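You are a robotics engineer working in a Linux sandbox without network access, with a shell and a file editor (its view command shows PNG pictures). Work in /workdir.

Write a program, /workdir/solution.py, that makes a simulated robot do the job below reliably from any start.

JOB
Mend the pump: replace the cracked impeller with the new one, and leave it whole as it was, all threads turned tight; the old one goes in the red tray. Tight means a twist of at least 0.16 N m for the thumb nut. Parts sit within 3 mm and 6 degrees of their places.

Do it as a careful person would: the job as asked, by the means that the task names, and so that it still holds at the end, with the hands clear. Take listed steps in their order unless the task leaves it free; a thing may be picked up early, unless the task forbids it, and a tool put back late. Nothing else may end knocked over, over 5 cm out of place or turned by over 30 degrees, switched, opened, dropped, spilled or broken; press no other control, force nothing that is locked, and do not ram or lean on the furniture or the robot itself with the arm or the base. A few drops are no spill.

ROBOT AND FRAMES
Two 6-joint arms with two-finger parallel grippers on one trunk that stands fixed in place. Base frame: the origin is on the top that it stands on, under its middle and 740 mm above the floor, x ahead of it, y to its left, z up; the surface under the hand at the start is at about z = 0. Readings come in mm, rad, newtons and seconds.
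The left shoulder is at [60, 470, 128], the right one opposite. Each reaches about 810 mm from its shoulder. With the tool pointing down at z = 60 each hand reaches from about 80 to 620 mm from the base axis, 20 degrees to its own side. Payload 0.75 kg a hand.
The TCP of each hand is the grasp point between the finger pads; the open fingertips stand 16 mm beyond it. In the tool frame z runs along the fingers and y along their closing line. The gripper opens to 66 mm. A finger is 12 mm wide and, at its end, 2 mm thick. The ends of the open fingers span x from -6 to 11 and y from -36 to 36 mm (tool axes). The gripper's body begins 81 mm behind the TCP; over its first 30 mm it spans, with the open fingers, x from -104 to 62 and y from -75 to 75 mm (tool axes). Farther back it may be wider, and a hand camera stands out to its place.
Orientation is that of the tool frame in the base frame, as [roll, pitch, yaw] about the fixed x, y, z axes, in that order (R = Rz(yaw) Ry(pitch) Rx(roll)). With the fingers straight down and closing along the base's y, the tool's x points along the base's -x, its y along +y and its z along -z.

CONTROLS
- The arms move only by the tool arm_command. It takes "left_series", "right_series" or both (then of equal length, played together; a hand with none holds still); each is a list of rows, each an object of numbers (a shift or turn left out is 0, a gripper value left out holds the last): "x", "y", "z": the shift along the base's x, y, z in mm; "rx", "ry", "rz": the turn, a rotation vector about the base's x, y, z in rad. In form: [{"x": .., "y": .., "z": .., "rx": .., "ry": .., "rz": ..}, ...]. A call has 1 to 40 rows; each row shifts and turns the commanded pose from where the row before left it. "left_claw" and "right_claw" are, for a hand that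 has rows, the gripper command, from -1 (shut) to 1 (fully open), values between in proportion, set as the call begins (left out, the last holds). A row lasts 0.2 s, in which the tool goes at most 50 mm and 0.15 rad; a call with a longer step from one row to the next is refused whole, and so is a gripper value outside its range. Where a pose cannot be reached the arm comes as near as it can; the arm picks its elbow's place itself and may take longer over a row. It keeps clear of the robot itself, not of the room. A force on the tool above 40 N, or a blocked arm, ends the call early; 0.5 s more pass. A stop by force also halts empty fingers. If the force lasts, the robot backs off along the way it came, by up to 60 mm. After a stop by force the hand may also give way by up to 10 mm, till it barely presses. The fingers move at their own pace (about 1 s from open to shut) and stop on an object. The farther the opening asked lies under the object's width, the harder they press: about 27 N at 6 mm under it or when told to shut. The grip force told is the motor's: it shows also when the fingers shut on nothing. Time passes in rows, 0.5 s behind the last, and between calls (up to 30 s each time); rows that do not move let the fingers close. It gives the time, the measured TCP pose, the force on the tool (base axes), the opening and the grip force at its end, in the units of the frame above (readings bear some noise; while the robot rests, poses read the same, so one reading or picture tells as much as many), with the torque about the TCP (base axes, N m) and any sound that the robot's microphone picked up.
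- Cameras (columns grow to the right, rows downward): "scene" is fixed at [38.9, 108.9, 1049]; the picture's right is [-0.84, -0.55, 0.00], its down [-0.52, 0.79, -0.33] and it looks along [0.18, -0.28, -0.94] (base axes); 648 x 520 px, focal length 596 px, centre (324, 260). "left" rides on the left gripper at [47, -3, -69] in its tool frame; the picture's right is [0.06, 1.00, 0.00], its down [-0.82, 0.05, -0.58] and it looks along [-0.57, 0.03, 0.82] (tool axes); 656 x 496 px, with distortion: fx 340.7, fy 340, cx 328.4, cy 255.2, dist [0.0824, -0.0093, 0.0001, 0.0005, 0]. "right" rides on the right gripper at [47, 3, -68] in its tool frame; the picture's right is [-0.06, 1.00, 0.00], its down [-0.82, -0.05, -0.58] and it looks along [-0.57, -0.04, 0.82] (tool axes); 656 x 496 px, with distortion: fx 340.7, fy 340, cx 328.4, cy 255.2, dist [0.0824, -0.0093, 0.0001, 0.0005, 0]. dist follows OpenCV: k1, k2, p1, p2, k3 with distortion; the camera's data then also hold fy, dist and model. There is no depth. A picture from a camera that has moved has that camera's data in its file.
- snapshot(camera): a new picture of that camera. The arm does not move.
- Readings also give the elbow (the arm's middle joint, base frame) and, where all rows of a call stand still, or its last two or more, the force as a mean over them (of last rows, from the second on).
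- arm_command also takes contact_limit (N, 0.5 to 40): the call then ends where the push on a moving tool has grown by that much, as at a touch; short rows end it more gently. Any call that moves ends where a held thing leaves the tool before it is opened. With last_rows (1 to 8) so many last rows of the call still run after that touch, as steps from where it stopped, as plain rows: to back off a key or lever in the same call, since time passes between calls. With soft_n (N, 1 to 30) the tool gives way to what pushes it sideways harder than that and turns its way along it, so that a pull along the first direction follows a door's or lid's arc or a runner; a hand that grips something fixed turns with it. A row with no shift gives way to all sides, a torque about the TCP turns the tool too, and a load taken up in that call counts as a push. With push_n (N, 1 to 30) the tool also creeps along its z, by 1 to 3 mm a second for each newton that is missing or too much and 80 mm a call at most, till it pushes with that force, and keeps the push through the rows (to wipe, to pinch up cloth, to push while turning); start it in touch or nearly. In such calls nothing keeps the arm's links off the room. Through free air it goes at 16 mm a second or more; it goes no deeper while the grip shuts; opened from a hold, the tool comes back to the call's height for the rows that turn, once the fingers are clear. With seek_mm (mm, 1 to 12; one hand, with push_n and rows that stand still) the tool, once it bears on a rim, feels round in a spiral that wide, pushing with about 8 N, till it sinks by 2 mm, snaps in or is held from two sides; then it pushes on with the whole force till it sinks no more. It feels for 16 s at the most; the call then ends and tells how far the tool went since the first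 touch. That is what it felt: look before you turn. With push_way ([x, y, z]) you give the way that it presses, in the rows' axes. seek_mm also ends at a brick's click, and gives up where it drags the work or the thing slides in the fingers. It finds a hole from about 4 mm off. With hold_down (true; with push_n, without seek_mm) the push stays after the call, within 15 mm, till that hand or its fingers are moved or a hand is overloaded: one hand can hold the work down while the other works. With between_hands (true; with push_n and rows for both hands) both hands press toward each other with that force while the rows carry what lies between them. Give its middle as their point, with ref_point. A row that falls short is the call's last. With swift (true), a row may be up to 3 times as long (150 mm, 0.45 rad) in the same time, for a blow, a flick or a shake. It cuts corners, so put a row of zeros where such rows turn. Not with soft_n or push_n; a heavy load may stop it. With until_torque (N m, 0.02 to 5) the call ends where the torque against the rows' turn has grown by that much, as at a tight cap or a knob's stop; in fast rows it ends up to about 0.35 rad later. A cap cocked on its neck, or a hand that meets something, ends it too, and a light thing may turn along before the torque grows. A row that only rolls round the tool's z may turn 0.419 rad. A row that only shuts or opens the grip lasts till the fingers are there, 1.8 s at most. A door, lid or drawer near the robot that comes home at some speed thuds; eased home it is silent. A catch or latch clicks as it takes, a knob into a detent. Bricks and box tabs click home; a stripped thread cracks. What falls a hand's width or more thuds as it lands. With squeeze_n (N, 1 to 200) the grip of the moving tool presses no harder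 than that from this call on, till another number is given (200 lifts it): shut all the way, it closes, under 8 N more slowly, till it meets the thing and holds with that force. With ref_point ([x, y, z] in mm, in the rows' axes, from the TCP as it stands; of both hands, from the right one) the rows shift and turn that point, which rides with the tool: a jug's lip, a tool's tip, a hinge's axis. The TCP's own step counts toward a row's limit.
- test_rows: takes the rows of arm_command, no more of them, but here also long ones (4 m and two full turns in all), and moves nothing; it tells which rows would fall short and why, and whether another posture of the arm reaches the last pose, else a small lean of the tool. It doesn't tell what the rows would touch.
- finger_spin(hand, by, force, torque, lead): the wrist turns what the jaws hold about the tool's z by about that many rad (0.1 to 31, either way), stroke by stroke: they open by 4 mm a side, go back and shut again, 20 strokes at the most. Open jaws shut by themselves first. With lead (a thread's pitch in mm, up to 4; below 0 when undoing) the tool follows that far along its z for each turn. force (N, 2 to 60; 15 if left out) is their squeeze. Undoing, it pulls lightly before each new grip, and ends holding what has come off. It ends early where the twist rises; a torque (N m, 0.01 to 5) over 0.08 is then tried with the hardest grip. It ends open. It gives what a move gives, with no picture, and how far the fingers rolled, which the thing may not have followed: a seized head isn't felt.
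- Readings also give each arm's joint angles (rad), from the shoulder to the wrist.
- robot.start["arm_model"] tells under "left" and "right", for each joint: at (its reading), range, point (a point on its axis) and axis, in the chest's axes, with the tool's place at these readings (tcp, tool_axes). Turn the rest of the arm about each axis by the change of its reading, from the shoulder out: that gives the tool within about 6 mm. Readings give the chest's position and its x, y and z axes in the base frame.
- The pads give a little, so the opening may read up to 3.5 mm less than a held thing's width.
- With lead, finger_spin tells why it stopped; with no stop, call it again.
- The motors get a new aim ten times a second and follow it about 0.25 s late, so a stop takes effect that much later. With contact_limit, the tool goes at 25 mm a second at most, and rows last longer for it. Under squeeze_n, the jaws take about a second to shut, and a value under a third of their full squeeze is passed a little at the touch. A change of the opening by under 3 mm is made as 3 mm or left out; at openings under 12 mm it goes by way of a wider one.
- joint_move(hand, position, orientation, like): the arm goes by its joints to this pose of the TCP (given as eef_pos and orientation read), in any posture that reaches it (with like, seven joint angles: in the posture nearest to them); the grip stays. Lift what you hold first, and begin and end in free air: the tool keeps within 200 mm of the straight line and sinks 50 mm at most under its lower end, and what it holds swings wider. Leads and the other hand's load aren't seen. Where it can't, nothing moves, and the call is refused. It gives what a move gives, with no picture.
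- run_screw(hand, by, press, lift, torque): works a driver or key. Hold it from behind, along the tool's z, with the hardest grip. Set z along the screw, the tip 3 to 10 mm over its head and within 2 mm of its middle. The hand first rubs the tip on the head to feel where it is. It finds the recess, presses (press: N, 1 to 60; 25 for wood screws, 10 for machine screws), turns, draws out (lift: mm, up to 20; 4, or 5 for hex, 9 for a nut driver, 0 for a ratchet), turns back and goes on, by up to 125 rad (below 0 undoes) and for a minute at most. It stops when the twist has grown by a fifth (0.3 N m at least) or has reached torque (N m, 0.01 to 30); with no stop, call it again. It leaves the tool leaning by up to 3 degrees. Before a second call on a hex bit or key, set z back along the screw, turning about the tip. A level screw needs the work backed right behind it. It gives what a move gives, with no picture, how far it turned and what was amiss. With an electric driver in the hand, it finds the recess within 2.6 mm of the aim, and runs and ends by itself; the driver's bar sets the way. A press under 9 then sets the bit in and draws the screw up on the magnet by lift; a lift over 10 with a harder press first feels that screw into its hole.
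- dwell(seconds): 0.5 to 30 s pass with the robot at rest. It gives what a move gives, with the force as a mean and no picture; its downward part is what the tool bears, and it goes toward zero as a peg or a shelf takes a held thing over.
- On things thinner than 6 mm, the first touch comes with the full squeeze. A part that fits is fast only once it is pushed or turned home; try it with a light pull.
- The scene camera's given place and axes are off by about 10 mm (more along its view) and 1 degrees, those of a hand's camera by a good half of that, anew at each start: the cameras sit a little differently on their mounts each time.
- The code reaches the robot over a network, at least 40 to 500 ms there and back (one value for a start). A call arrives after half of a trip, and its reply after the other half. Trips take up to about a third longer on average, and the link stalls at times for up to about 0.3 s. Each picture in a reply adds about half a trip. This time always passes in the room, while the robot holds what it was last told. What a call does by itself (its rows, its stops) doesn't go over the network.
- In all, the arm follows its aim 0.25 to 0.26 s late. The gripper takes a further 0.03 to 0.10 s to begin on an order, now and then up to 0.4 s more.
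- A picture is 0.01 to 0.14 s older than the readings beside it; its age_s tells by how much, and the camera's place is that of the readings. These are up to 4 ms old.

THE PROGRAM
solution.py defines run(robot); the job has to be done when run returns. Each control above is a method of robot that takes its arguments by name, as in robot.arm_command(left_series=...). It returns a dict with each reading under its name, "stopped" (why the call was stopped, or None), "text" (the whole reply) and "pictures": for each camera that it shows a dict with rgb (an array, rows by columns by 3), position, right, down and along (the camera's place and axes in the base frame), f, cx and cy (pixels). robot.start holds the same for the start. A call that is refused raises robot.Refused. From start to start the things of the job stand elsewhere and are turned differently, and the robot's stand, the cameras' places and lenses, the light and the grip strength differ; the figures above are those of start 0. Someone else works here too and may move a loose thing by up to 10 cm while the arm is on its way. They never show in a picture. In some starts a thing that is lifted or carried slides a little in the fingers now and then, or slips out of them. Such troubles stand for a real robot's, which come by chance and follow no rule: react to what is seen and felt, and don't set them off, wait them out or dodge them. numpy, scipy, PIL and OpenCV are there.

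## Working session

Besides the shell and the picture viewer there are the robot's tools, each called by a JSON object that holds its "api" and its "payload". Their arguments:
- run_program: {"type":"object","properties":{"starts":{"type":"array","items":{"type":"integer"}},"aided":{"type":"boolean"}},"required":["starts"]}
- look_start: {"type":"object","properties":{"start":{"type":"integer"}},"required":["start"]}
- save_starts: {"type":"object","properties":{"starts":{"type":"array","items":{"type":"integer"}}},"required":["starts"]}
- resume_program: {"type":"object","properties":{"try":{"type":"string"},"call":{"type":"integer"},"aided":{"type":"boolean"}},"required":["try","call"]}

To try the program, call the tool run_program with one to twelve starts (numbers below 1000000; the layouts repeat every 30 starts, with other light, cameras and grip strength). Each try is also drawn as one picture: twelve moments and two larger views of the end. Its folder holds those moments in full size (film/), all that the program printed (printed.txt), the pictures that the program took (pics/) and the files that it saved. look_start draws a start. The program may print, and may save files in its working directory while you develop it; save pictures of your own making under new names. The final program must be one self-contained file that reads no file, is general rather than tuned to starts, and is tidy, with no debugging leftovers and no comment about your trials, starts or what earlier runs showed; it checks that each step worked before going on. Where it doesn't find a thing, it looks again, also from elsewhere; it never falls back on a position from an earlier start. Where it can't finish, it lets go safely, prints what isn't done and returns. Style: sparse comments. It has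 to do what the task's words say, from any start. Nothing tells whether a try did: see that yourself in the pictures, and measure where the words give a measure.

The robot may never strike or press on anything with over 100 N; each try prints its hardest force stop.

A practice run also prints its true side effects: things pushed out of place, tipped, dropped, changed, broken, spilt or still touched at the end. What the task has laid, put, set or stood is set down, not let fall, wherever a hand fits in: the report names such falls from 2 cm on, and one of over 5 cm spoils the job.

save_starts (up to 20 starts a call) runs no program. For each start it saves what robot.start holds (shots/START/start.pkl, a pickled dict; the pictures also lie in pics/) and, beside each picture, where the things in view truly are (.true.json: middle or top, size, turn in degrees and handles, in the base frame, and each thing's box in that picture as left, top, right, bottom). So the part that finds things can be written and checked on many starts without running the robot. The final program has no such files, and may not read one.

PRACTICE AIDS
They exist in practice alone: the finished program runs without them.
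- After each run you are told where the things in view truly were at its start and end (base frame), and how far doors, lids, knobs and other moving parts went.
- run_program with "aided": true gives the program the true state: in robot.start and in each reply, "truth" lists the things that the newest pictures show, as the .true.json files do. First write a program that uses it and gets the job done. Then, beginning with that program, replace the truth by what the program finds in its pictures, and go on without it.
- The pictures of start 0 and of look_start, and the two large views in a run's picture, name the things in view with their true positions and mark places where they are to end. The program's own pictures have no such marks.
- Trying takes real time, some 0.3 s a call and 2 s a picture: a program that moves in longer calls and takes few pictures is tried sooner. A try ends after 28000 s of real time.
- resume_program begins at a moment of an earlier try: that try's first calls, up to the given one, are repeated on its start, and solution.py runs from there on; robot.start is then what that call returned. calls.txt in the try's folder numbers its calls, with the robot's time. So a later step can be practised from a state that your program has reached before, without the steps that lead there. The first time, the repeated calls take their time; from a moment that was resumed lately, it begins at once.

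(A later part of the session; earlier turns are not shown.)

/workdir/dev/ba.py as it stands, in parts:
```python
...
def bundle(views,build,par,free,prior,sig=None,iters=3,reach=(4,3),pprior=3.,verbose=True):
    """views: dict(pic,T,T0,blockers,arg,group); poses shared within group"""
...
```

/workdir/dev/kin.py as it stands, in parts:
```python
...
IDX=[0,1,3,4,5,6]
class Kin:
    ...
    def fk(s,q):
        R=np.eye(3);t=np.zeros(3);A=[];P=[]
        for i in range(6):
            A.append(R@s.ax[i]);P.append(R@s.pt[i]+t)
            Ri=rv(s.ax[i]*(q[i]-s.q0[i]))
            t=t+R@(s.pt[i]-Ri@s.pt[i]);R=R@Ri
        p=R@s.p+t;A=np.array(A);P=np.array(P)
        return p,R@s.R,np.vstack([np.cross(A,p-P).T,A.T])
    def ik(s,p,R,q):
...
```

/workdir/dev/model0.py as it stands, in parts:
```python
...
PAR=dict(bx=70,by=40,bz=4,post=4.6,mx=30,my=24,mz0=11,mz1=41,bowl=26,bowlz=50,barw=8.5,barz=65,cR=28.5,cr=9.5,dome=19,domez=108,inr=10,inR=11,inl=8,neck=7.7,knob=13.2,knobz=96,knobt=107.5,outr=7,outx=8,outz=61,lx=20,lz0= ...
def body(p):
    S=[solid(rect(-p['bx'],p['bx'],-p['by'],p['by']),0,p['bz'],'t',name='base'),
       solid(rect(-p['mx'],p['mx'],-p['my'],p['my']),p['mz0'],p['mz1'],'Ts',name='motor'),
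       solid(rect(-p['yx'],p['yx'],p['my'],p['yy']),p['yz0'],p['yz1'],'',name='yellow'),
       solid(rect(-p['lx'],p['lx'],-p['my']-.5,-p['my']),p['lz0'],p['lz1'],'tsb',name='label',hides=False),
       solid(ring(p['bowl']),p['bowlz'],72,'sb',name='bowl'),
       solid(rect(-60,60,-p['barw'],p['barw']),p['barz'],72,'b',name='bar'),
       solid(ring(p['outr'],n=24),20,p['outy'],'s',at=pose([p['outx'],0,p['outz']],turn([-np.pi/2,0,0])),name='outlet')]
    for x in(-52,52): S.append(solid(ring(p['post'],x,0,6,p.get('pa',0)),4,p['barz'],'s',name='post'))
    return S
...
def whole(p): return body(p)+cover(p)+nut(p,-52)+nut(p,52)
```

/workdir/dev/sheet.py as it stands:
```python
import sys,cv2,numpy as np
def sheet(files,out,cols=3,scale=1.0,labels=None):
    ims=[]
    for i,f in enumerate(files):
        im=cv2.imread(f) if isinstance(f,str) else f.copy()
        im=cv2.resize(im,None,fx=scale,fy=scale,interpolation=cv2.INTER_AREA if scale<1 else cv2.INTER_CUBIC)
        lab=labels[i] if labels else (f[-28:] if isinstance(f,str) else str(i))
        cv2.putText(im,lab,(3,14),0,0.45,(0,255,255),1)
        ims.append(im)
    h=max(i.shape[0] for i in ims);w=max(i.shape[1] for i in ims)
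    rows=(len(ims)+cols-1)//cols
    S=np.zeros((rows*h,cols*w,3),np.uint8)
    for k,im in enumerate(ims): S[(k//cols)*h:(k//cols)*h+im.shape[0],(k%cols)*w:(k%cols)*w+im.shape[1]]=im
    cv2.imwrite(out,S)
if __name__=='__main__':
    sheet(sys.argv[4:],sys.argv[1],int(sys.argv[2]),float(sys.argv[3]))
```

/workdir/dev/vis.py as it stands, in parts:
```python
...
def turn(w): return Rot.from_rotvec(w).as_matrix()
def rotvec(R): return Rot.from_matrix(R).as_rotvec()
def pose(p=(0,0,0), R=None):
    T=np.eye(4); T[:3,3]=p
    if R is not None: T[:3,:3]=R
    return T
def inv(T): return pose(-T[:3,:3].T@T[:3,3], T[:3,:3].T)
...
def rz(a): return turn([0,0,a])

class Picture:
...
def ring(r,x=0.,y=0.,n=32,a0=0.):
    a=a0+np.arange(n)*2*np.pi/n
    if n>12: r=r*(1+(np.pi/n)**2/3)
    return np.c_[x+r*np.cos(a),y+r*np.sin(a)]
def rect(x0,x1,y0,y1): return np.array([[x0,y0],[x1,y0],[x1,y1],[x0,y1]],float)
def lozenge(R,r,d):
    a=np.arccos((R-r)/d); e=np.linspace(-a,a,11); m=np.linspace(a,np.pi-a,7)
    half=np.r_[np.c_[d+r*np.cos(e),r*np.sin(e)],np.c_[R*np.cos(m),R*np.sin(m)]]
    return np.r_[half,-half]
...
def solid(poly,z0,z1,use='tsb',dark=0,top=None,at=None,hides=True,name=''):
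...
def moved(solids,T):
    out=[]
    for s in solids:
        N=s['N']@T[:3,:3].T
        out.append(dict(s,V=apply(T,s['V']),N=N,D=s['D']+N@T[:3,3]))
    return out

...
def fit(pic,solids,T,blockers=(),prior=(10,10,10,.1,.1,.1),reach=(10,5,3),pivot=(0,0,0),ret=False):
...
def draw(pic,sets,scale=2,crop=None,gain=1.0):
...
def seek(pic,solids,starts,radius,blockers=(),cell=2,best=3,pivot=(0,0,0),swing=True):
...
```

```bash
cd /workdir; cat >> dev/vis.py <<'E'

def fingers(op,long=False):
    S=[]; k=1.55 if long else 1.
    for s in(-1,1):
        def r(x0,x1,a,b):
            a,b=sorted([s*(op/2+a),s*(op/2+b)]); return rect(x0,x1,a,b)
        S.append(solid(r(-1.8-14.95*k,8.15+8.3*k,4.16*k,1.62+18.43*k),16-41.3*k,16,'ts',dark=1,top=r(-1.8,8.15,0,1.62)))
    return S
def tool(p,o): return pose(p,Rot.from_euler('xyz',o).as_matrix())
def mount(pic,Ttool,op):
    X=inv(pic.pose)@Ttool; S=fingers(op)
    c=seek(pic,S,[pose([0,0,z])@X for z in(-12,-6,0,6,12)],50,swing=False,best=3)
    return max([fit(pic,S,T,prior=(8,8,8,.008,.008,.008),reach=(16,8,4,3)) for _,T in c],key=lambda r:r[1])
E
sed -i "s/0,p\['bz'\],'t',name='base'/0,p['bz'],'T',name='base'/" dev/model0.py
cat > dev/an4.py <<'E'
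import sys;sys.path.insert(0,'dev')
from model0 import *
from sheet import sheet
from ba import bundle
import pickle,time
np.set_printoptions(precision=2,suppress=True,linewidth=170)
views=[];S=whole(PAR)
L=[e for e in pickle.load(open('runs/005_start21/log.pkl','rb')) if e[0]=='snap'][:21]
Tp=pose([248,43,0],rz(np.radians(-89)))
X,sc,_=mount(Picture(L[0][2]),tool(L[0][3],L[0][4]),66); print(sc)
B=moved(fingers(66,True),X)
t0=time.time()
for i,e in enumerate(L):
    pic=Picture(e[2]); T=X@inv(tool(e[3],e[4]))@Tp
    c=seek(pic,S,[pose([0,0,z],rz(a))@T for z in(-8,0,8) for a in(-.05,0,.05)],70,B,best=4)
    r=[fit(pic,S,T1,B,reach=(12,8,5,3),pivot=(0,0,80)) for _,T1 in c]
    T1,sc,o=max(r,key=lambda r:r[1])
    D=inv(tool(e[3],e[4]))@Tp@inv(T1)@X
    Rt=tool(e[3],e[4])[:3,:3]
    print(i,round(sc,2),Rt@D[:3,3],Rt@np.degrees(rotvec(D[:3,:3])),np.degrees(e[5]))
    views.append(dict(pic=pic,T=T1,group=i,blockers=B,o=o))
print(time.time()-t0)
pickle.dump([v['T'] for v in views],open('dev/T21.pkl','wb'))
sheet([draw(views[i]['pic'],[views[i]['o']],1.6,(130,0,400,400)) for i in (0,10,13,15,16,19)],'dev/a.png',3)
E
python3 dev/an4.py
```

```text
0.9953917050691244
0 0.55 [ 6.23 -3.09 -3.1 ] [-4.24 -3.27  3.37] [ 66.58  37.47   0.    48.19   0.92  96.77 -23.2 ]
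1 0.55 [ 6.07 -3.23 -2.81] [-4.3  -3.27  3.23] [ 66.58  37.3    0.    48.41   0.97  96.72 -23.38]
2 0.57 [ 6.27 -2.91 -2.56] [-4.32 -3.27  3.24] [ 66.    37.13   0.    47.78   0.97  97.   -23.89]
3 0.57 [ 6.44 -2.92 -2.15] [-4.37 -3.33  3.17] [ 65.6   37.13   0.    47.5    0.97  97.17 -24.41]
4 0.56 [ 6.02 -3.16 -2.72] [-4.4  -3.3   3.21] [ 65.72  37.13   0.    47.61   0.97  97.   -24.29]
5 0.55 [ 6.12 -3.23 -3.02] [-4.21 -3.26  3.16] [ 66.29  37.13   0.    48.19   0.97  96.77 -23.61]
6 0.54 [ 6.15 -2.94 -2.69] [-4.21 -3.41  3.39] [ 66.92  36.73   0.    49.62   0.97  96.31 -23.09]
7 0.57 [ 6.62 -2.96 -2.7 ] [-4.33 -3.32  3.5 ] [ 67.32  36.21   0.    50.42   0.97  95.8  -22.69]
8 0.54 [ 6.48 -2.99 -2.3 ] [-4.28 -3.37  3.4 ] [ 66.69  36.1    0.    49.9    0.97  96.03 -23.32]
9 0.57 [ 6.23 -3.3  -3.83] [-3.43 -3.05  3.07] [66.81 36.21  0.   44.58  0.11 99.98 66.69]
10 0.54 [5.58 7.46 5.56] [-3.91 -5.16  2.07] [ 91.79  27.79   0.    81.47 -41.48  76.09 104.22]
11 0.58 [ 6.76 -0.65 -0.02] [-1.52 -3.5   3.52] [ 61.31  44.29   0.    39.42  15.81 105.6   64.8 ]
12 0.62 [ 5.78 -2.55 -3.21] [-4.23 -2.97  3.27] [ 66.52  37.59   0.    44.18   0.57 100.21  21.72]
13 0.63 [ 6.26  5.13 -0.29] [-3.62 -4.74  4.44] [ 81.02   1.38   0.   120.21 -45.21  31.63  69.5 ]
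14 0.68 [ 9.41  6.67 14.05] [-0.26 -4.27  3.32] [ 65.6   44.92   0.    38.27   4.7  109.21  21.72]
15 0.54 [ 6.3  -3.13 -3.67] [-4.32 -3.45  3.54] [ 65.89  29.39   0.    58.21   3.61  89.21 -23.72]
16 0.52 [-8.03  3.93 -9.  ] [-3.65 -3.44  7.3 ] [ 49.5    0.8    0.   124.62  63.83  33.12 -90.53]
17 0.6 [ 8.96  5.9  16.21] [-0.37 -4.28  2.82] [ 68.12  44.69   0.    38.39  -2.81 109.32 -22.52]
18 0.57 [ 5.55 -2.47 -4.44] [-4.31 -3.87  3.48] [ 64.29  33.     0.    52.2    7.62  95.8  -69.79]
19 0.63 [ -0.53  -3.68 -11.53] [-2.55 -3.49  7.83] [  39.59   28.71    0.     83.59   47.9    80.1  -110.01]
20 0.56 [ 6.43 -2.16  0.  ] [-4.26 -3.42  3.08] [ 70.19  39.02   0.    48.13  -8.31 100.38 -65.89]
5.574054479598999
```

View /workdir/dev/a.png

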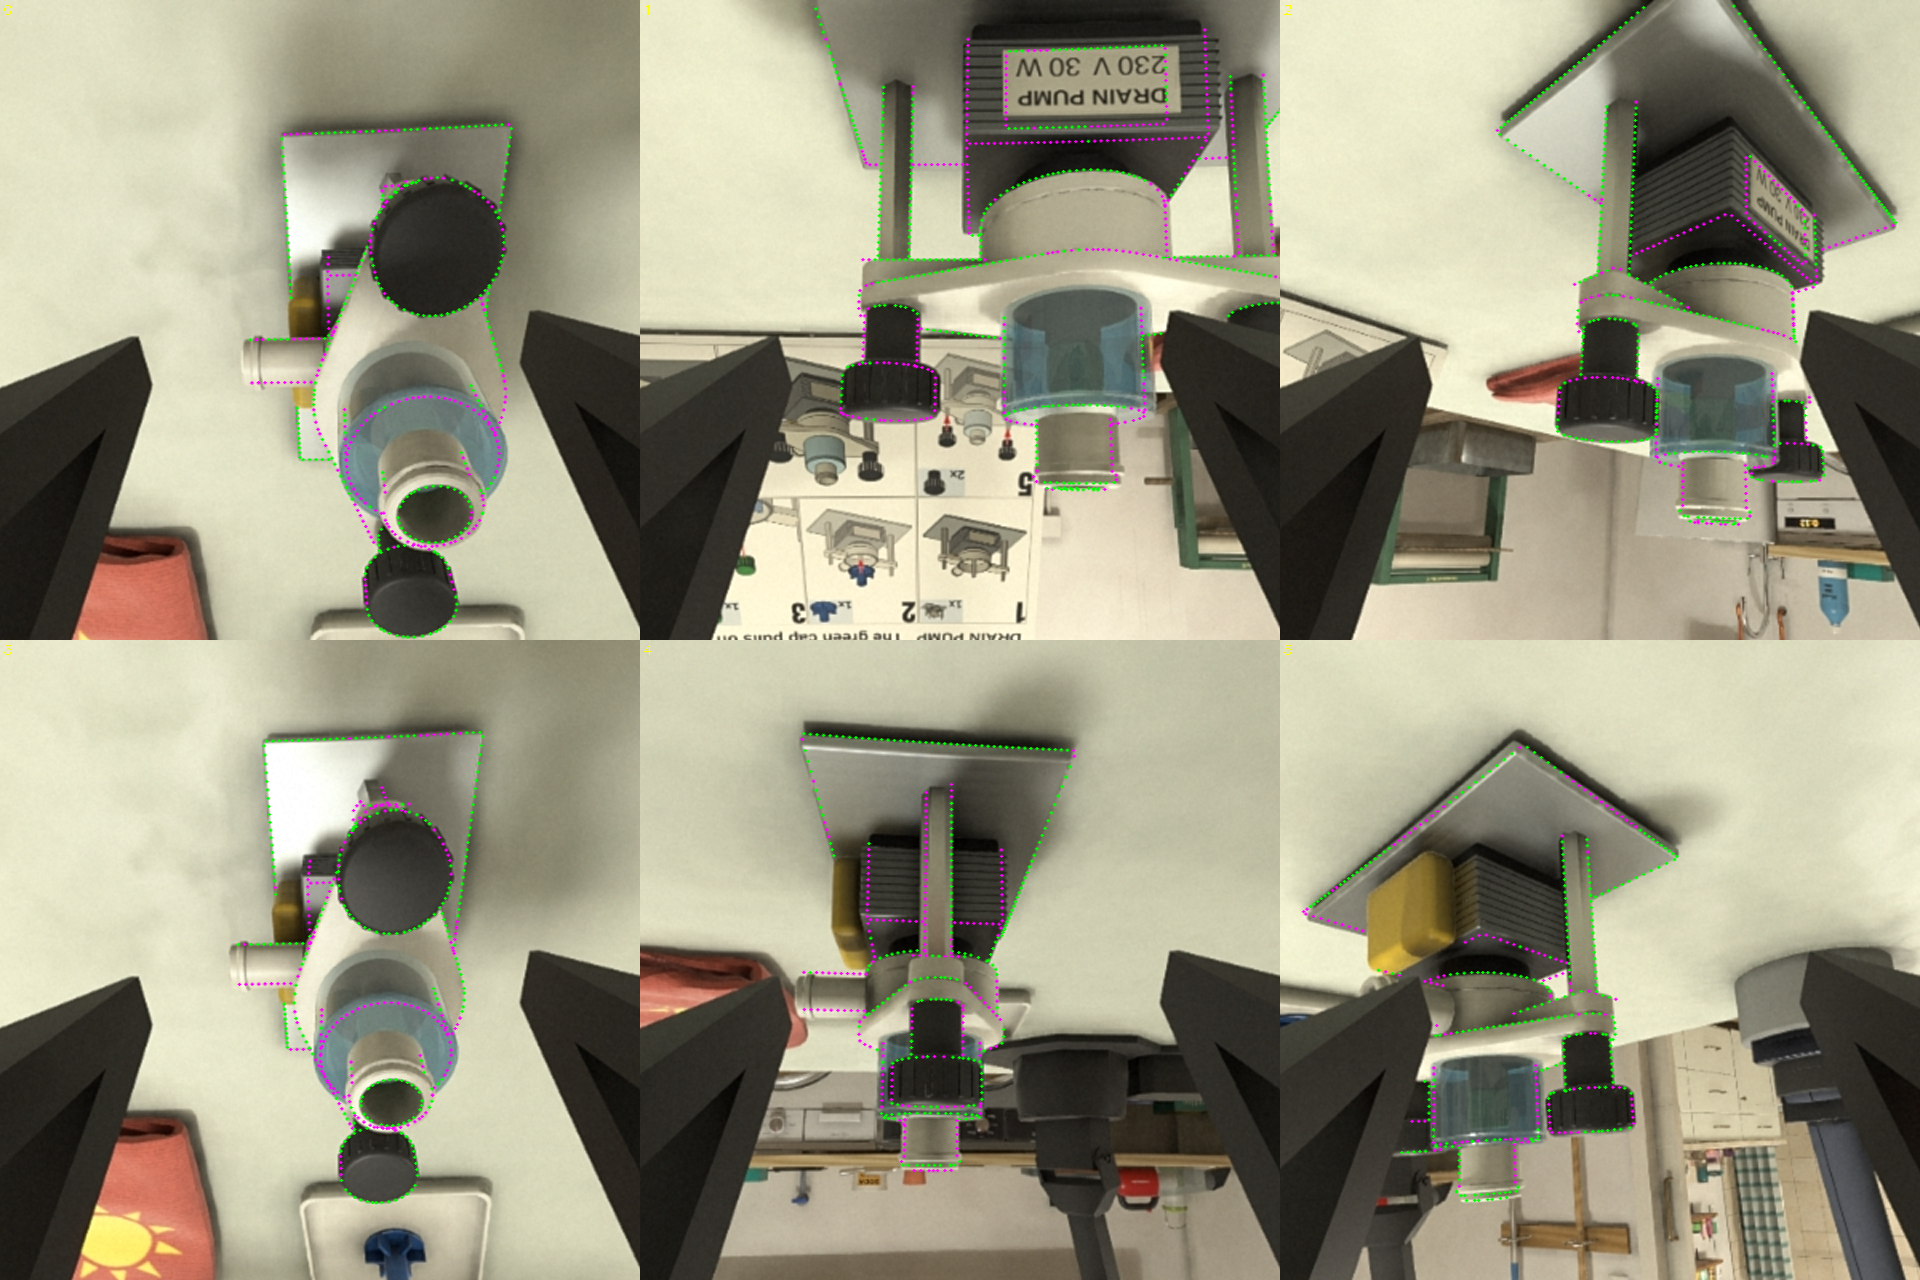

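```bash
cd /workdir; cat > dev/model0.py <<'E'
from vis import *
PAR=dict(bx=70,by=40,bz=4,bz0=0.5,post=4.8,mx=31.5,my=26,mz0=11,mz1=40,bowl=26,bowlz=50,barw=8.5,barz=65,cR=28.5,cr=9.5,dome=20,domez=108,inr=10.5,inR=11.5,bead=124.5,inl=8,neck=8,knob=13.2,knobz=96,knobt=107.5,outr=7.5,outx=7,outz=61,lx=21.5,lz0=16,lz1=36,yx=19,yy=38,yz0=10,yz1=42,outy=48,d=52,pa=0.,top=128,cz=78,cz0=72)
def body(p):
    S=[solid(rect(-p['bx'],p['bx'],-p['by'],p['by']),p['bz0'],p['bz'],'tb',name='base'),
       solid(rect(-p['mx'],p['mx'],-p['my'],p['my']),p['mz0'],p['mz1'],'Ts',name='motor'),
       solid(rect(-p['yx'],p['yx'],p['my'],p['yy']),p['yz0'],p['yz1'],'tsb',name='yellow'),
       solid(rect(-p['lx'],p['lx'],-p['my']-.5,-p['my']),p['lz0'],p['lz1'],'tsb',name='label',hides=False),
       solid(ring(p['bowl']),p['bowlz'],72,'sb',name='bowl'),
       solid(lozenge(p['barw']+.01,p['barw'],p['d']),p['barz'],72,'bs',name='bar'),
       solid(ring(p['outr'],n=24),20,p['outy'],'s',at=pose([p['outx'],0,p['outz']],turn([-np.pi/2,0,0])),name='outlet')]
    for x in(-p['d'],p['d']): S.append(solid(ring(p['post'],x,0,6,p['pa']/10),4,p['barz'],'s',name='post'))
    return S
def cover(p):
    return [solid(lozenge(p['cR'],p['cr'],p['d']),p['cz0'],p['cz'],'tsb',name='plate'),
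       solid(ring(p['dome']),78,p['domez'],'Ts',name='dome'),
       solid(ring(p['inr']),p['domez'],124,'s',name='inlet'),
       solid(ring(p['inR']),p['bead']-1,p['bead']+1,'ts',name='bead'),
       solid(ring(p['inl']),p['top']-.1,p['top'],'T',dark=1,hides=False,name='bore')]
def nut(p,x):
    return [solid(ring(p['neck'],x),78,p['knobz'],'sb',dark=1,name='neck'),
            solid(ring(p['knob'],x),p['knobz'],p['knobt'],'tsb',dark=1,name='knob')]
def whole(p,a=None): return body(p)+cover(p)+nut(p,-p['d'])+nut(p,p['d'])
E
cat > dev/an5.py <<'E'
import sys;sys.path.insert(0,'dev')
from model0 import *
from sheet import sheet
from ba import bundle
import pickle,time
np.set_printoptions(precision=2,suppress=True,linewidth=170)
L=[e for e in pickle.load(open('runs/005_start21/log.pkl','rb')) if e[0]=='snap'][:21]
Tp=pose([248,43,0],rz(np.radians(-89)))
X,sc,_=mount(Picture(L[0][2]),tool(L[0][3],L[0][4]),66)
B=moved(fingers(66,True),X)
Ts=pickle.load(open('dev/T21.pkl','rb'))
views=[dict(pic=Picture(e[2]),T=T,group=i,blockers=B) for i,(e,T) in enumerate(zip(L,Ts)) if i==0 or i>8]
free=[k for k in PAR if k not in('d','cz','mz0','outy')]
p=bundle(views,whole,PAR,free,None,iters=12,reach=(7,7,6,6,5,5,4,4,3))
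pickle.dump(p,open('dev/par.pkl','wb'))
for v in views:
    e=L[v['group']]; D=inv(tool(e[3],e[4]))@Tp@inv(v['T'])@X; Rt=tool(e[3],e[4])[:3,:3]
    print(v['group'],Rt@D[:3,3],Rt@np.degrees(rotvec(D[:3,:3])),np.degrees(e[5]))
V={v['group']:v for v in views}
sheet([draw(V[i]['pic'],[V[i]['o']],1.9,(160,0,340,380)) for i in (0,10,11,13,16,19)],'dev/a.png',3)
E
python3 dev/an5.py
```

```text
rms 0.5450007903418972 bx=69.24(0.10) by=39.29(0.07) bz=6.71(0.22) bz0=0.47(0.24) post=5.00(0.06) mx=31.74(0.08) my=25.92(0.06) mz1=40.20(0.13) bowl=26.84(0.11) bowlz=50.87(0.16) barw=9.20(0.11) barz=65.47(0.15) cR=28.40(0.05) cr=9.37(0.06) dome=20.94(0.03) domez=108.49(0.12) inr=11.11(0.06) inR=11.63(0.05) bead=125.42(0.15) inl=8.27(0.03) neck=7.59(0.06) knob=13.40(0.03) knobz=96.50(0.14) knobt=107.67(0.13) outr=7.91(0.06) outx=7.93(0.12) outz=63.34(0.26) lx=22.00(0.14) lz0=15.92(0.20) lz1=35.32(0.17) yx=20.81(0.15) yy=37.16(0.11) yz0=11.75(0.33) yz1=41.19(0.27) pa=3.81(0.39) top=128.28(0.13) cz0=72.06(0.13)
base:1524,0.80,-0.01,0.52 motor:570,0.78,0.01,0.59 yellow:318,0.79,0.05,0.63 label:191,0.80,-0.07,0.49 bowl:204,0.84,-0.02,0.38 bar:194,0.76,-0.02,0.63 outlet:271,0.76,-0.01,0.58 post:385,0.83,-0.00,0.39 plate:1236,0.74,-0.01,0.49 dome:1281,0.79,0.04,0.53 inlet:169,0.76,-0.01,0.58 bead:373,0.74,0.06,0.64 bore:450,0.83,-0.09,0.39 neck:281,0.83,-0.03,0.42 knob:1457,0.76,0.03,0.66
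0 [ 6.25 -2.89 -3.14] [-4.15 -3.13  3.39] [ 66.58  37.47   0.    48.19   0.92  96.77 -23.2 ]
9 [ 6.02 -2.79 -3.02] [-3.74 -3.1   2.96] [66.81 36.21  0.   44.58  0.11 99.98 66.69]
10 [6.79 4.72 5.97] [-3.27 -4.68  3.53] [ 91.79  27.79   0.    81.47 -41.48  76.09 104.22]
11 [ 6.54 -0.2   0.7 ] [-1.8  -3.68  3.42] [ 61.31  44.29   0.    39.42  15.81 105.6   64.8 ]
12 [ 5.76 -3.02 -3.08] [-3.83 -3.06  3.09] [ 66.52  37.59   0.    44.18   0.57 100.21  21.72]
13 [5.95 4.54 0.34] [-3.63 -4.68  4.61] [ 81.02   1.38   0.   120.21 -45.21  31.63  69.5 ]
14 [ 9.41  6.34 14.48] [ 0.06 -4.36  3.12] [ 65.6   44.92   0.    38.27   4.7  109.21  21.72]
15 [ 6.3  -2.89 -3.8 ] [-4.22 -3.39  3.6 ] [ 65.89  29.39   0.    58.21   3.61  89.21 -23.72]
16 [-9.    4.01 -9.55] [-3.18 -3.5   7.02] [ 49.5    0.8    0.   124.62  63.83  33.12 -90.53]
17 [ 8.88  6.05 16.04] [-0.21 -4.23  2.76] [ 68.12  44.69   0.    38.39  -2.81 109.32 -22.52]
18 [ 5.83 -2.74 -4.63] [-4.04 -3.56  3.42] [ 64.29  33.     0.    52.2    7.62  95.8  -69.79]
19 [ -0.9   -5.36 -11.42] [-2.68 -2.88  6.93] [  39.59   28.71    0.     83.59   47.9    80.1  -110.01]
20 [ 6.59 -2.24 -0.05] [-4.05 -3.09  3.01] [ 70.19  39.02   0.    48.13  -8.31 100.38 -65.89]
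```

View /workdir/dev/a.png

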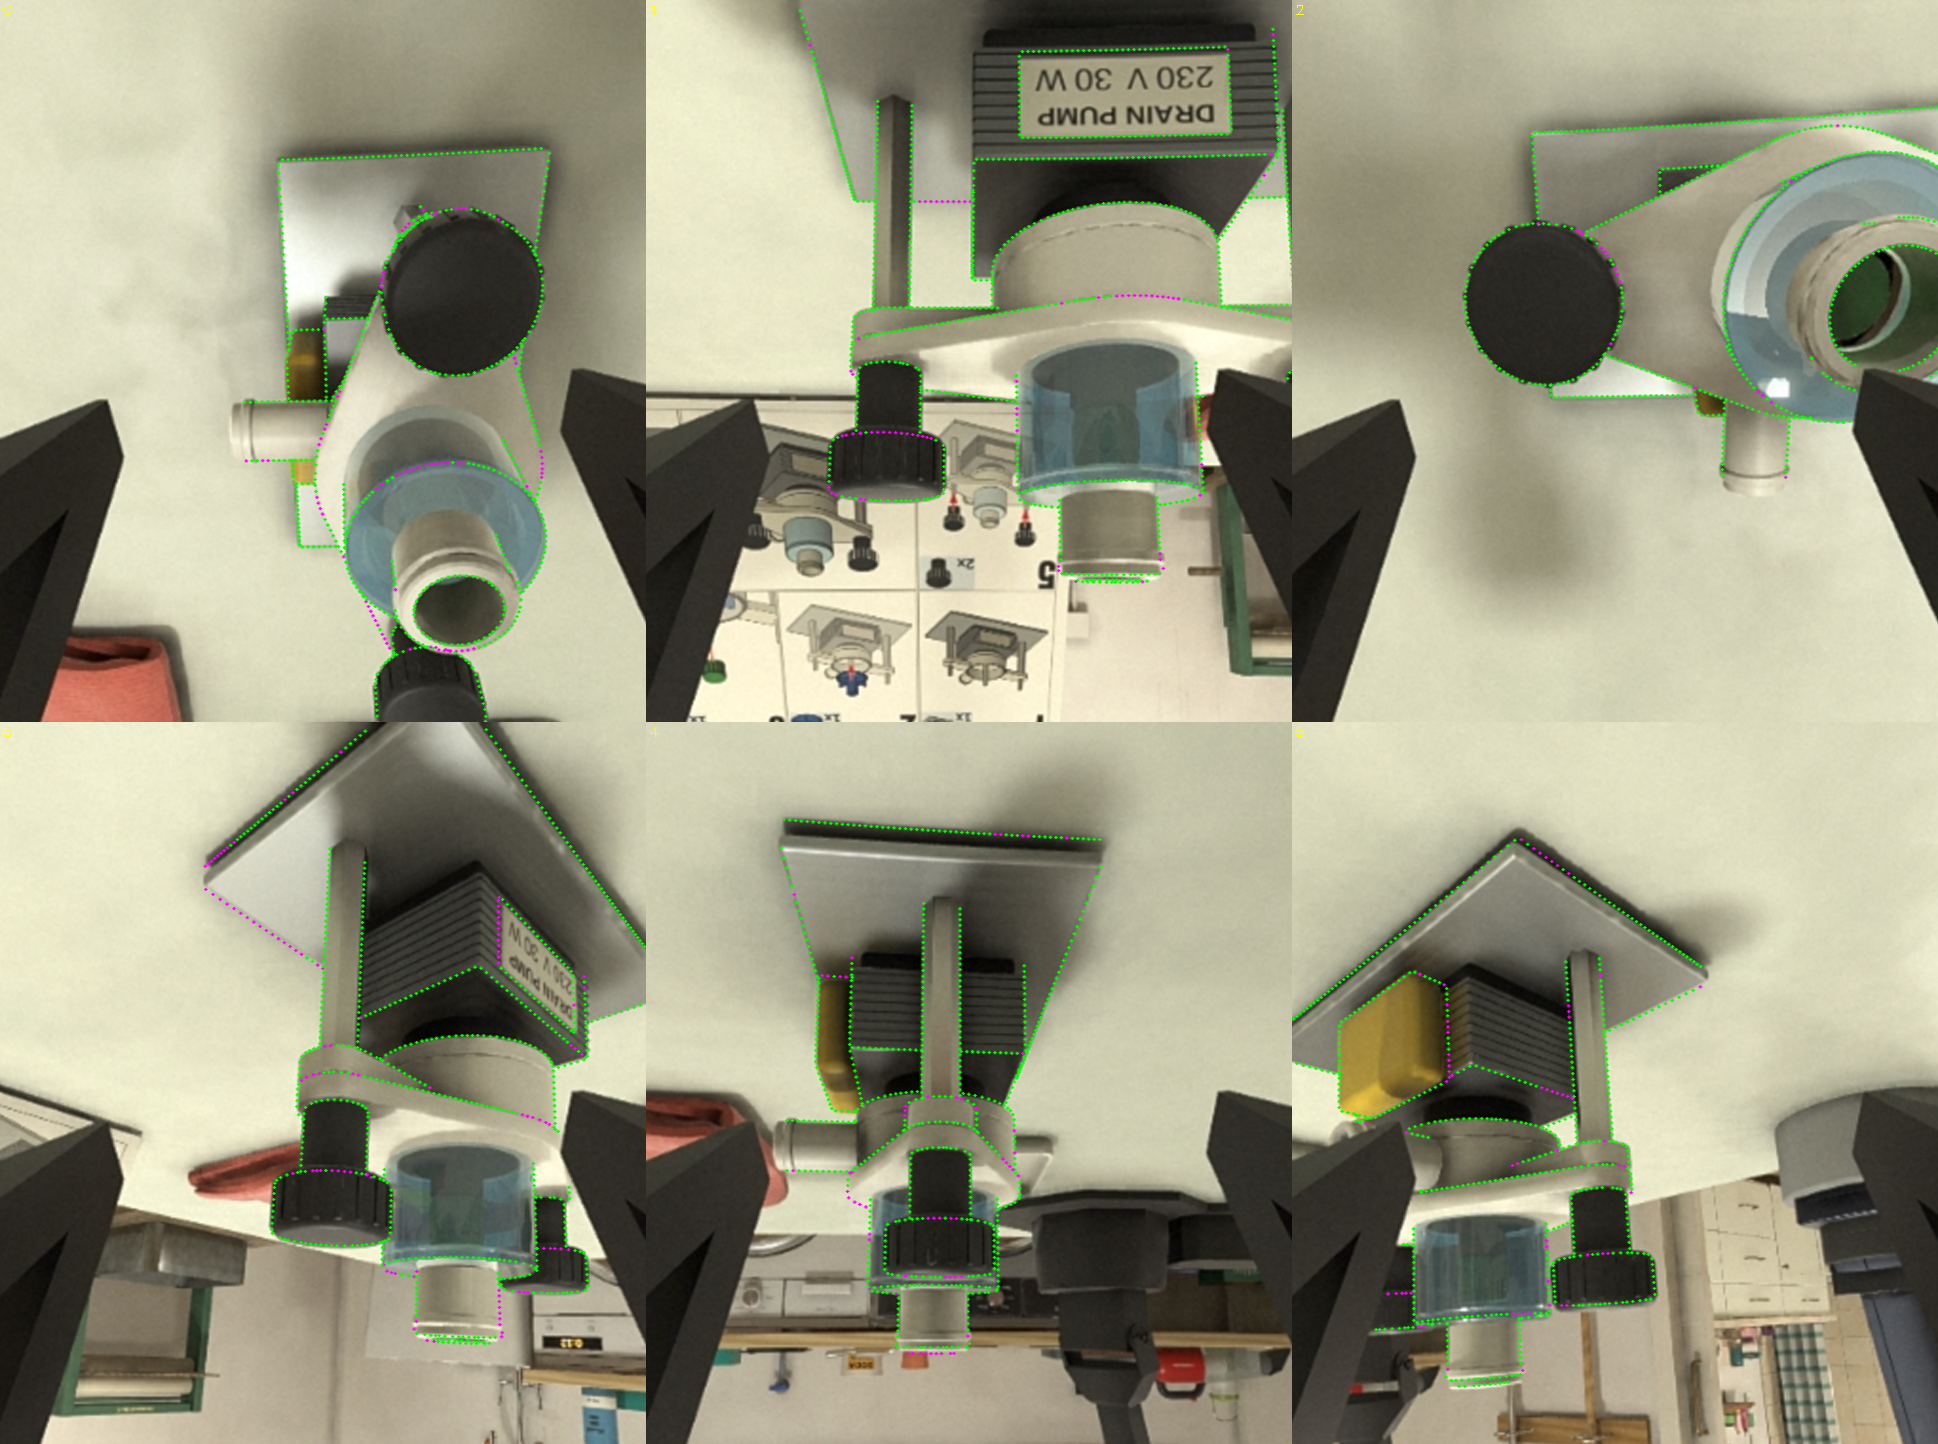

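```bash
cd /workdir; cat > dev/an6.py <<'E'
import sys;sys.path.insert(0,'dev')
from model0 import *
from kin import Kin,IDX
import pickle,time
np.set_printoptions(precision=2,suppress=True,linewidth=190)
L=[e for e in pickle.load(open('runs/005_start21/log.pkl','rb')) if e[0]=='snap'][:21]
K=Kin(pickle.load(open('shots/21/start.pkl','rb')),'right')
Tp=pose([248,43,0],rz(np.radians(-89)))
X,sc,_=mount(Picture(L[0][2]),tool(L[0][3],L[0][4]),66)
B=moved(fingers(66,True),X); p=pickle.load(open('dev/par.pkl','rb')); S=whole(p)
Ts=pickle.load(open('dev/T21.pkl','rb'))
X0=inv(Picture(L[1][2]).pose)@tool(L[1][3],L[1][4])
for i,(e,T) in enumerate(zip(L,Ts)):
    pic=Picture(e[2]); T,sc,o=fit(pic,S,T,B,reach=(6,4,3,3),pivot=(0,0,80))
    Tt=pic.pose@X0; q=np.array(e[5])[IDX]
    q1,_=K.ik(Tt[:3,3],Tt[:3,:3],q); W=Tp@inv(T)@X
    q2,r=K.ik(W[:3,3],W[:3,:3],q)
    print(i,round(sc,2),Tt[:3,3]-e[3],W[:3,3]-Tt[:3,3],np.degrees(rotvec(W[:3,:3]@Tt[:3,:3].T)),'dq',np.degrees(q2-q1),'q',np.degrees(q1).round())
E
python3 dev/an6.py
```

```text
0 0.77 [ 0.36  0.07 -0.02] [ 5.87 -3.06 -3.07] [-4.1  -3.17  3.22] dq [ 1.06  2.49 -3.68 -4.72  3.66 -2.67] q [ 67.  37.  48.   1.  97. -23.]
1 0.77 [0. 0. 0.] [ 6.08 -3.11 -2.85] [-4.17 -3.14  3.28] dq [ 1.03  2.58 -3.88 -4.72  3.84 -2.76] q [ 67.  37.  48.   1.  97. -23.]
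2 0.79 [0.39 0.01 0.13] [ 5.9  -2.82 -2.83] [-4.22 -3.09  3.28] dq [ 1.06  2.73 -4.16 -4.72  4.   -2.8 ] q [ 66.  37.  48.   1.  97. -24.]
3 0.81 [0.72 0.09 0.48] [ 5.6  -2.96 -2.93] [-4.24 -3.11  3.19] dq [ 1.09  2.65 -4.   -4.74  3.9  -2.71] q [ 66.  37.  47.   1.  97. -24.]
4 0.81 [0.14 0.2  0.22] [ 5.83 -3.24 -3.15] [-4.22 -3.14  3.23] dq [ 1.06  2.55 -3.78 -4.75  3.75 -2.76] q [ 66.  37.  47.   1.  97. -24.]
5 0.78 [0.1  0.06 0.03] [ 6.02 -3.18 -3.06] [-4.11 -3.15  3.21] dq [ 1.03  2.47 -3.64 -4.7   3.64 -2.71] q [ 66.  37.  48.   1.  97. -24.]
6 0.79 [0.12 0.4  0.23] [ 6.14 -3.09 -3.01] [-4.15 -3.21  3.37] dq [ 1.05  2.5  -3.68 -4.77  3.71 -2.78] q [ 67.  37.  49.   1.  96. -23.]
7 0.8 [0.65 0.17 0.08] [ 6.07 -2.84 -2.9 ] [-4.21 -3.21  3.46] dq [ 1.08  2.6  -3.86 -4.76  3.87 -2.82] q [ 67.  36.  50.   1.  96. -23.]
8 0.8 [0.46 0.15 0.36] [ 6.04 -2.82 -2.84] [-4.25 -3.2   3.35] dq [ 1.08  2.64 -3.96 -4.78  3.92 -2.77] q [ 67.  36.  50.   1.  96. -23.]
9 0.86 [-1.25  1.05 -0.26] [ 7.23 -3.82 -2.8 ] [-3.66 -3.14  2.94] dq [ 0.78  2.05 -2.94 -4.49  2.95 -3.03] q [ 67.  36.  44.   0. 100.  67.]
10 0.84 [-1.59  0.94 -1.63] [8.47 3.74 7.55] [-3.25 -4.65  3.54] dq [ 0.39  0.96 -0.94 -4.52  1.45 -3.5 ] q [ 92.  28.  81. -41.  76. 104.]
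11 0.87 [-0.18  1.54  1.89] [ 6.72 -1.73 -1.21] [-2.12 -3.55  3.46] dq [ 0.94  2.27 -4.6  -4.49  3.16 -2.5 ] q [ 61.  44.  39.  16. 106.  65.]
12 0.84 [-0.99 -0.15 -0.2 ] [ 6.8  -2.68 -3.03] [-3.95 -3.08  3.15] dq [ 0.92  2.77 -4.2  -4.62  3.78 -3.05] q [ 67.  37.  44.   1. 100.  22.]
13 0.74 [-0.65 -0.26 -1.33] [5.45 4.48 2.39] [-3.94 -4.62  4.04] dq [ 0.27  1.25 -1.86 -1.52  2.25 -5.76] q [ 81.   1. 120. -46.  31.  70.]
14 0.85 [-0.41  0.51  0.22] [ 9.79  5.82 14.27] [ 0.05 -4.35  3.12] dq [ 0.94  3.01 -8.75 -4.56  4.05 -2.84] q [ 66.  45.  38.   5. 109.  22.]
15 0.75 [0.27 0.17 0.21] [ 6.04 -3.03 -4.04] [-4.27 -3.41  3.54] dq [ 1.1   2.27 -3.17 -4.75  3.51 -2.6 ] q [ 66.  29.  58.   4.  89. -24.]
16 0.78 [ 0.29 -0.26 -1.45] [-9.35  4.48 -8.27] [-3.19 -3.54  7.11] dq [ 1.61  1.63 -2.14 -6.72  1.83 -0.41] q [ 49.   1. 125.  64.  33. -91.]
17 0.83 [0.66 1.23 2.37] [ 8.25  4.79 13.69] [-0.8  -4.01  2.69] dq [ 1.    3.1  -8.33 -4.75  4.27 -2.97] q [ 68.  44.  38.  -3. 109. -23.]
18 0.81 [1.   0.72 0.44] [ 4.8  -3.49 -5.08] [-4.05 -3.6   3.43] dq [ 1.32  2.07 -2.85 -5.06  3.14 -2.32] q [ 64.  33.  52.   8.  96. -70.]
19 0.73 [ 1.18  0.42 -1.8 ] [-2.03 -5.84 -9.73] [-2.78 -2.79  7.02] dq [ 1.13  2.04 -3.51 -5.53  3.65 -2.04] q [  39.   29.   84.   48.   80. -110.]
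20 0.87 [0.89 0.95 0.15] [ 5.71 -3.22 -0.22] [-4.2  -3.08  2.94] dq [ 1.02  2.19 -3.09 -4.79  3.37 -2.91] q [ 70.  39.  48.  -8. 101. -66.]
```

```bash
cd /workdir; python3 - <<'E'
import pickle,numpy as np
np.set_printoptions(precision=1,suppress=True,linewidth=190)
L=pickle.load(open('runs/005_start21/log.pkl','rb'))
k=0
for i,e in enumerate(L):
    if e[0]=='snap':
        if 9<=k<21: print(k,e[2]['age_s'],L[i-1][3]['time_s'],np.degrees(L[i-2][3]['right_joint angles']),np.degrees(L[i-1][3]['right_joint angles']),L[i-1][3]['right_wrist_force'],L[i-1][3]['right_torque'])
        k+=1
E
sed -n 92,100p runs/005_start21/calls.txt
```

```text
9 0.026 57.6 [ 66.8  36.    0.   41.9   0.1 102.2  66.7] [ 66.8  36.2   0.   44.6   0.1 100.   66.7] [2.4, 4.4, 1.8] [-0.09, 0.01, 0.04]
10 0.037 62.7 [ 91.6  26.2   0.   70.2 -40.1  87.   93.9] [ 91.8  27.8   0.   81.5 -41.5  76.1 104.2] [0.0, 1.5, 1.0] [-0.05, 0.03, -0.06]
11 0.024 68.1 [ 61.3  47.2   0.   23.   16.9 117.1  68.4] [ 61.3  44.3   0.   39.4  15.8 105.6  64.8] [4.9, 7.7, 1.1] [-0.03, 0.05, 0.01]
12 0.035 72.8 [ 66.5  38.6   0.   40.8   0.6 102.6  21.7] [ 66.5  37.6   0.   44.2   0.6 100.2  21.7] [3.4, 7.7, 2.6] [-0.03, 0.04, 0.01]
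13 0.045 77.8 [ 80.8  -3.3   0.  109.6 -31.4  44.7  52.1] [ 81.    1.4   0.  120.2 -45.2  31.6  69.5] [0.3, 1.1, 1.7] [-0.03, -0.01, -0.07]
14 0.042 83.4 [ 65.7  49.4   0.   17.9   5.1 120.1  23. ] [ 65.6  44.9   0.   38.3   4.7 109.2  21.7] [3.4, 7.4, 0.9] [-0.05, 0.07, 0.01]
15 0.029 88.6 [ 65.9  29.9   0.   55.7   3.6  91.2 -23.6] [ 65.9  29.4   0.   58.2   3.6  89.2 -23.7] [2.4, 7.1, 1.3] [-0.06, -0.02, 0.03]
16 0.049 93.6 [ 49.6  -5.2   0.  114.7  45.1  43.2 -66.9] [ 49.5   0.8   0.  124.6  63.8  33.1 -90.5] [0.5, 0.6, 1.9] [0.01, 0.04, 0.06]
17 0.039 99.3 [ 68.1  49.    0.   18.7  -2.9 120.5 -23.1] [ 68.1  44.7   0.   38.4  -2.8 109.3 -22.5] [3.3, 8.3, 0.7] [-0.08, -0.01, 0.03]
18 0.05 104.1 [ 64.3  33.3   0.   49.8   7.5  97.7 -69.5] [ 64.3  33.    0.   52.2   7.6  95.8 -69.8] [2.9, 6.2, 2.3] [-0.05, -0.02, -0.02]
19 0.037 109.3 [ 39.6  25.9   0.   74.2  47.3  89.7 -98.9] [  39.6   28.7    0.    83.6   47.9   80.1 -110. ] [1.1, 0.6, 1.0] [-0.08, 0.02, 0.05]
20 0.047 114.7 [ 70.2  38.6   0.   37.6  -8.4 109.2 -67.4] [ 70.2  39.    0.   48.1  -8.3 100.4 -65.9] [2.3, 7.8, 1.5] [-0.03, -0.01, 0.01]
92 81.6 s arm_command
93 82.4 s arm_command
94 83.4 s arm_command
95 83.5 s snapshot
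96 85.0 s arm_command
97 87.0 s arm_command
98 87.8 s arm_command
99 88.6 s arm_command
100 88.6 s snapshot
```

```bash
cd /workdir; cat > dev/an7.py <<'E'
import sys;sys.path.insert(0,'dev')
from kin import *
import pickle
np.set_printoptions(precision=2,suppress=True,linewidth=170)
S=pickle.load(open('shots/21/start.pkl','rb'));L=pickle.load(open('runs/005_start21/log.pkl','rb'))
K=Kin(S,'right');A=[];B=[]
for e in [e for e in L if e[0]=='go' and e[1]=='right'][:76]:
    r=e[3];q=np.array(r['right_joint angles'])[IDX]
    p,R,J=K.fk(q)
    qc,res=K.ik(e[2][0]+[16,-36,0],e[2][1],q)
    tau=J.T@np.r_[np.array(r['right_wrist_force'])/1000,r['right_torque']]
    A.append(q-qc);B.append(tau)
A=np.array(A);B=np.array(B)
for j in range(6):
    c=np.polyfit(A[:,j],B[:,j],1); print(j,c,np.std(B[:,j]-np.polyval(c,A[:,j])),np.percentile(B[:,j],[3,25,50,75,97]))
E
python3 dev/an7.py
cat > solution.py <<'E'
import sys,pickle,time;sys.path.insert(0,'/workdir/dev')
from vis import *
from kin import Kin,IDX
np.set_printoptions(precision=2,suppress=True,linewidth=190)
DOWN=np.diag([-1.,1,-1])
def run(robot):
    LOG=[]; T={t['name']:t for t in robot.start['truth']}
    K={h:Kin(robot.start,h) for h in('left','right')}
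    qc={h:np.array(robot.start[h+'_joint angles'])[IDX] for h in K}
    last={}
    def rec(kind,h,r):
        last[0]=r; LOG.append((kind,h,qc[h].copy(),{k:v for k,v in r.items() if k not in('truth','pictures')}))
    def goq(h,qs,**kw):
        rows=[]; p0,R0,_=K[h].fk(qc[h])
        for q in qs:
            p,R,_=K[h].fk(q); rows.append(dict(zip(['x','y','z','rx','ry','rz'],map(float,np.r_[p-p0,rotvec(R@R0.T)])))); p0,R0=p,R
        qc[h]=np.array(qs[-1]); r=robot.arm_command(**{h+'_series':rows},**kw); rec('go',h,r); return r
    def go(h,p,R,n=None):
        p0,R0,_=K[h].fk(qc[h]); w=rotvec(R@R0.T); n=n or int(max(np.linalg.norm(p-p0)/30,np.linalg.norm(w)/.12))+1
        qs=[];q=qc[h]
        for t in np.arange(1,n+1)/n:
            q,res=K[h].ik(p0+(p-p0)*t,turn(w*t)@R0,q); qs.append(q); assert res<.1
        return goq(h,qs)
    def snap(h):
        r=robot.snapshot(camera=h); LOG.append(('snap',h,r['pictures'][h],last[0]))
    c=np.array(T['pump cover']['centre']);c[2]=0
    h='left'; yaw=np.arctan2(c[1]-470,c[0]-60); R=rz(yaw)@DOWN
    go('right',np.array([250,-350,230.]),DOWN)
    go(h,c+[0,0,230],R)
    print(robot.test_rows(left_series=[{'x':10}])['text'])
    go(h,c+[0,0,170],R,n=2); snap(h)
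    for k in range(2): snap(h)
    goq(h,[qc[h]]*2); snap(h)
    q0=qc[h].copy()
    for j in range(6):
        a=[1.2,2.4,2.4,3,2,1.5][j]
        for sgn in(1,-1):
            goq(h,[q0+np.eye(6)[j]*np.radians(sgn*a*.7)*t for t in(0,.5,1)] if sgn>0 else [q0+np.eye(6)[j]*np.radians(-a*.7)])
            for k in range(1,5): goq(h,[q0+np.eye(6)[j]*np.radians(sgn*(a*.7+k*.1))])
            snap(h)
        goq(h,[q0])
    for a in(-2,-1,1,2,0):
        goq(h,np.linspace(qc[h],q0+np.eye(6)[5]*a*.75,int(abs(q0[5]+a*.75-qc[h][5])/.14)+2)[1:]); snap(h)
    p=c+[0,0,180]
    r=robot.joint_move(hand=h,position=list(map(float,p)),orientation=list(map(float,Rot.from_matrix(R).as_euler('xyz'))))
    qc[h]=K[h].ik(p,R,qc[h])[0]; rec('jm',h,r); print(r['text'])
    go(h,c+[0,0,200],R); go(h,c+[0,0,170],R,n=6); snap(h)
    for nm,h in(('spares tray','left'),('red tray','right')):
        t=np.array(T[nm]['centre']);t[2]=0; sy=470 if h=='left' else -470
        R=rz(np.arctan2(t[1]-sy,t[0]-60))@DOWN
        go(h,t+[0,0,190],R); snap(h); go(h,t+[0,0,90],R); snap(h); go(h,t+[0,0,60],rz(1)@R); snap(h);  go(h,t+[0,0,190],R)
    pickle.dump(LOG,open('log.pkl','wb'))
E
```

```text
0 [15.86  0.07] 0.2815726819049017 [-0.5  -0.17 -0.02  0.15  0.54]
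1 [-18.96   0.4 ] 0.6600899659695102 [-0.98 -0.61 -0.3   0.81  1.43]
2 [38.82 -0.2 ] 1.1901188052445126 [-2.03 -1.67 -0.98  1.2   2.12]
3 [ 0.62 -0.03] 0.09013494058502824 [-0.18 -0.08 -0.02  0.03  0.15]
4 [-31.88  -0.07] 1.0019662334205175 [-1.67 -1.33 -0.72  0.74  1.51]
5 [0.15 0.  ] 0.02347115177986819 [-0.04 -0.02 -0.    0.02  0.04]
```

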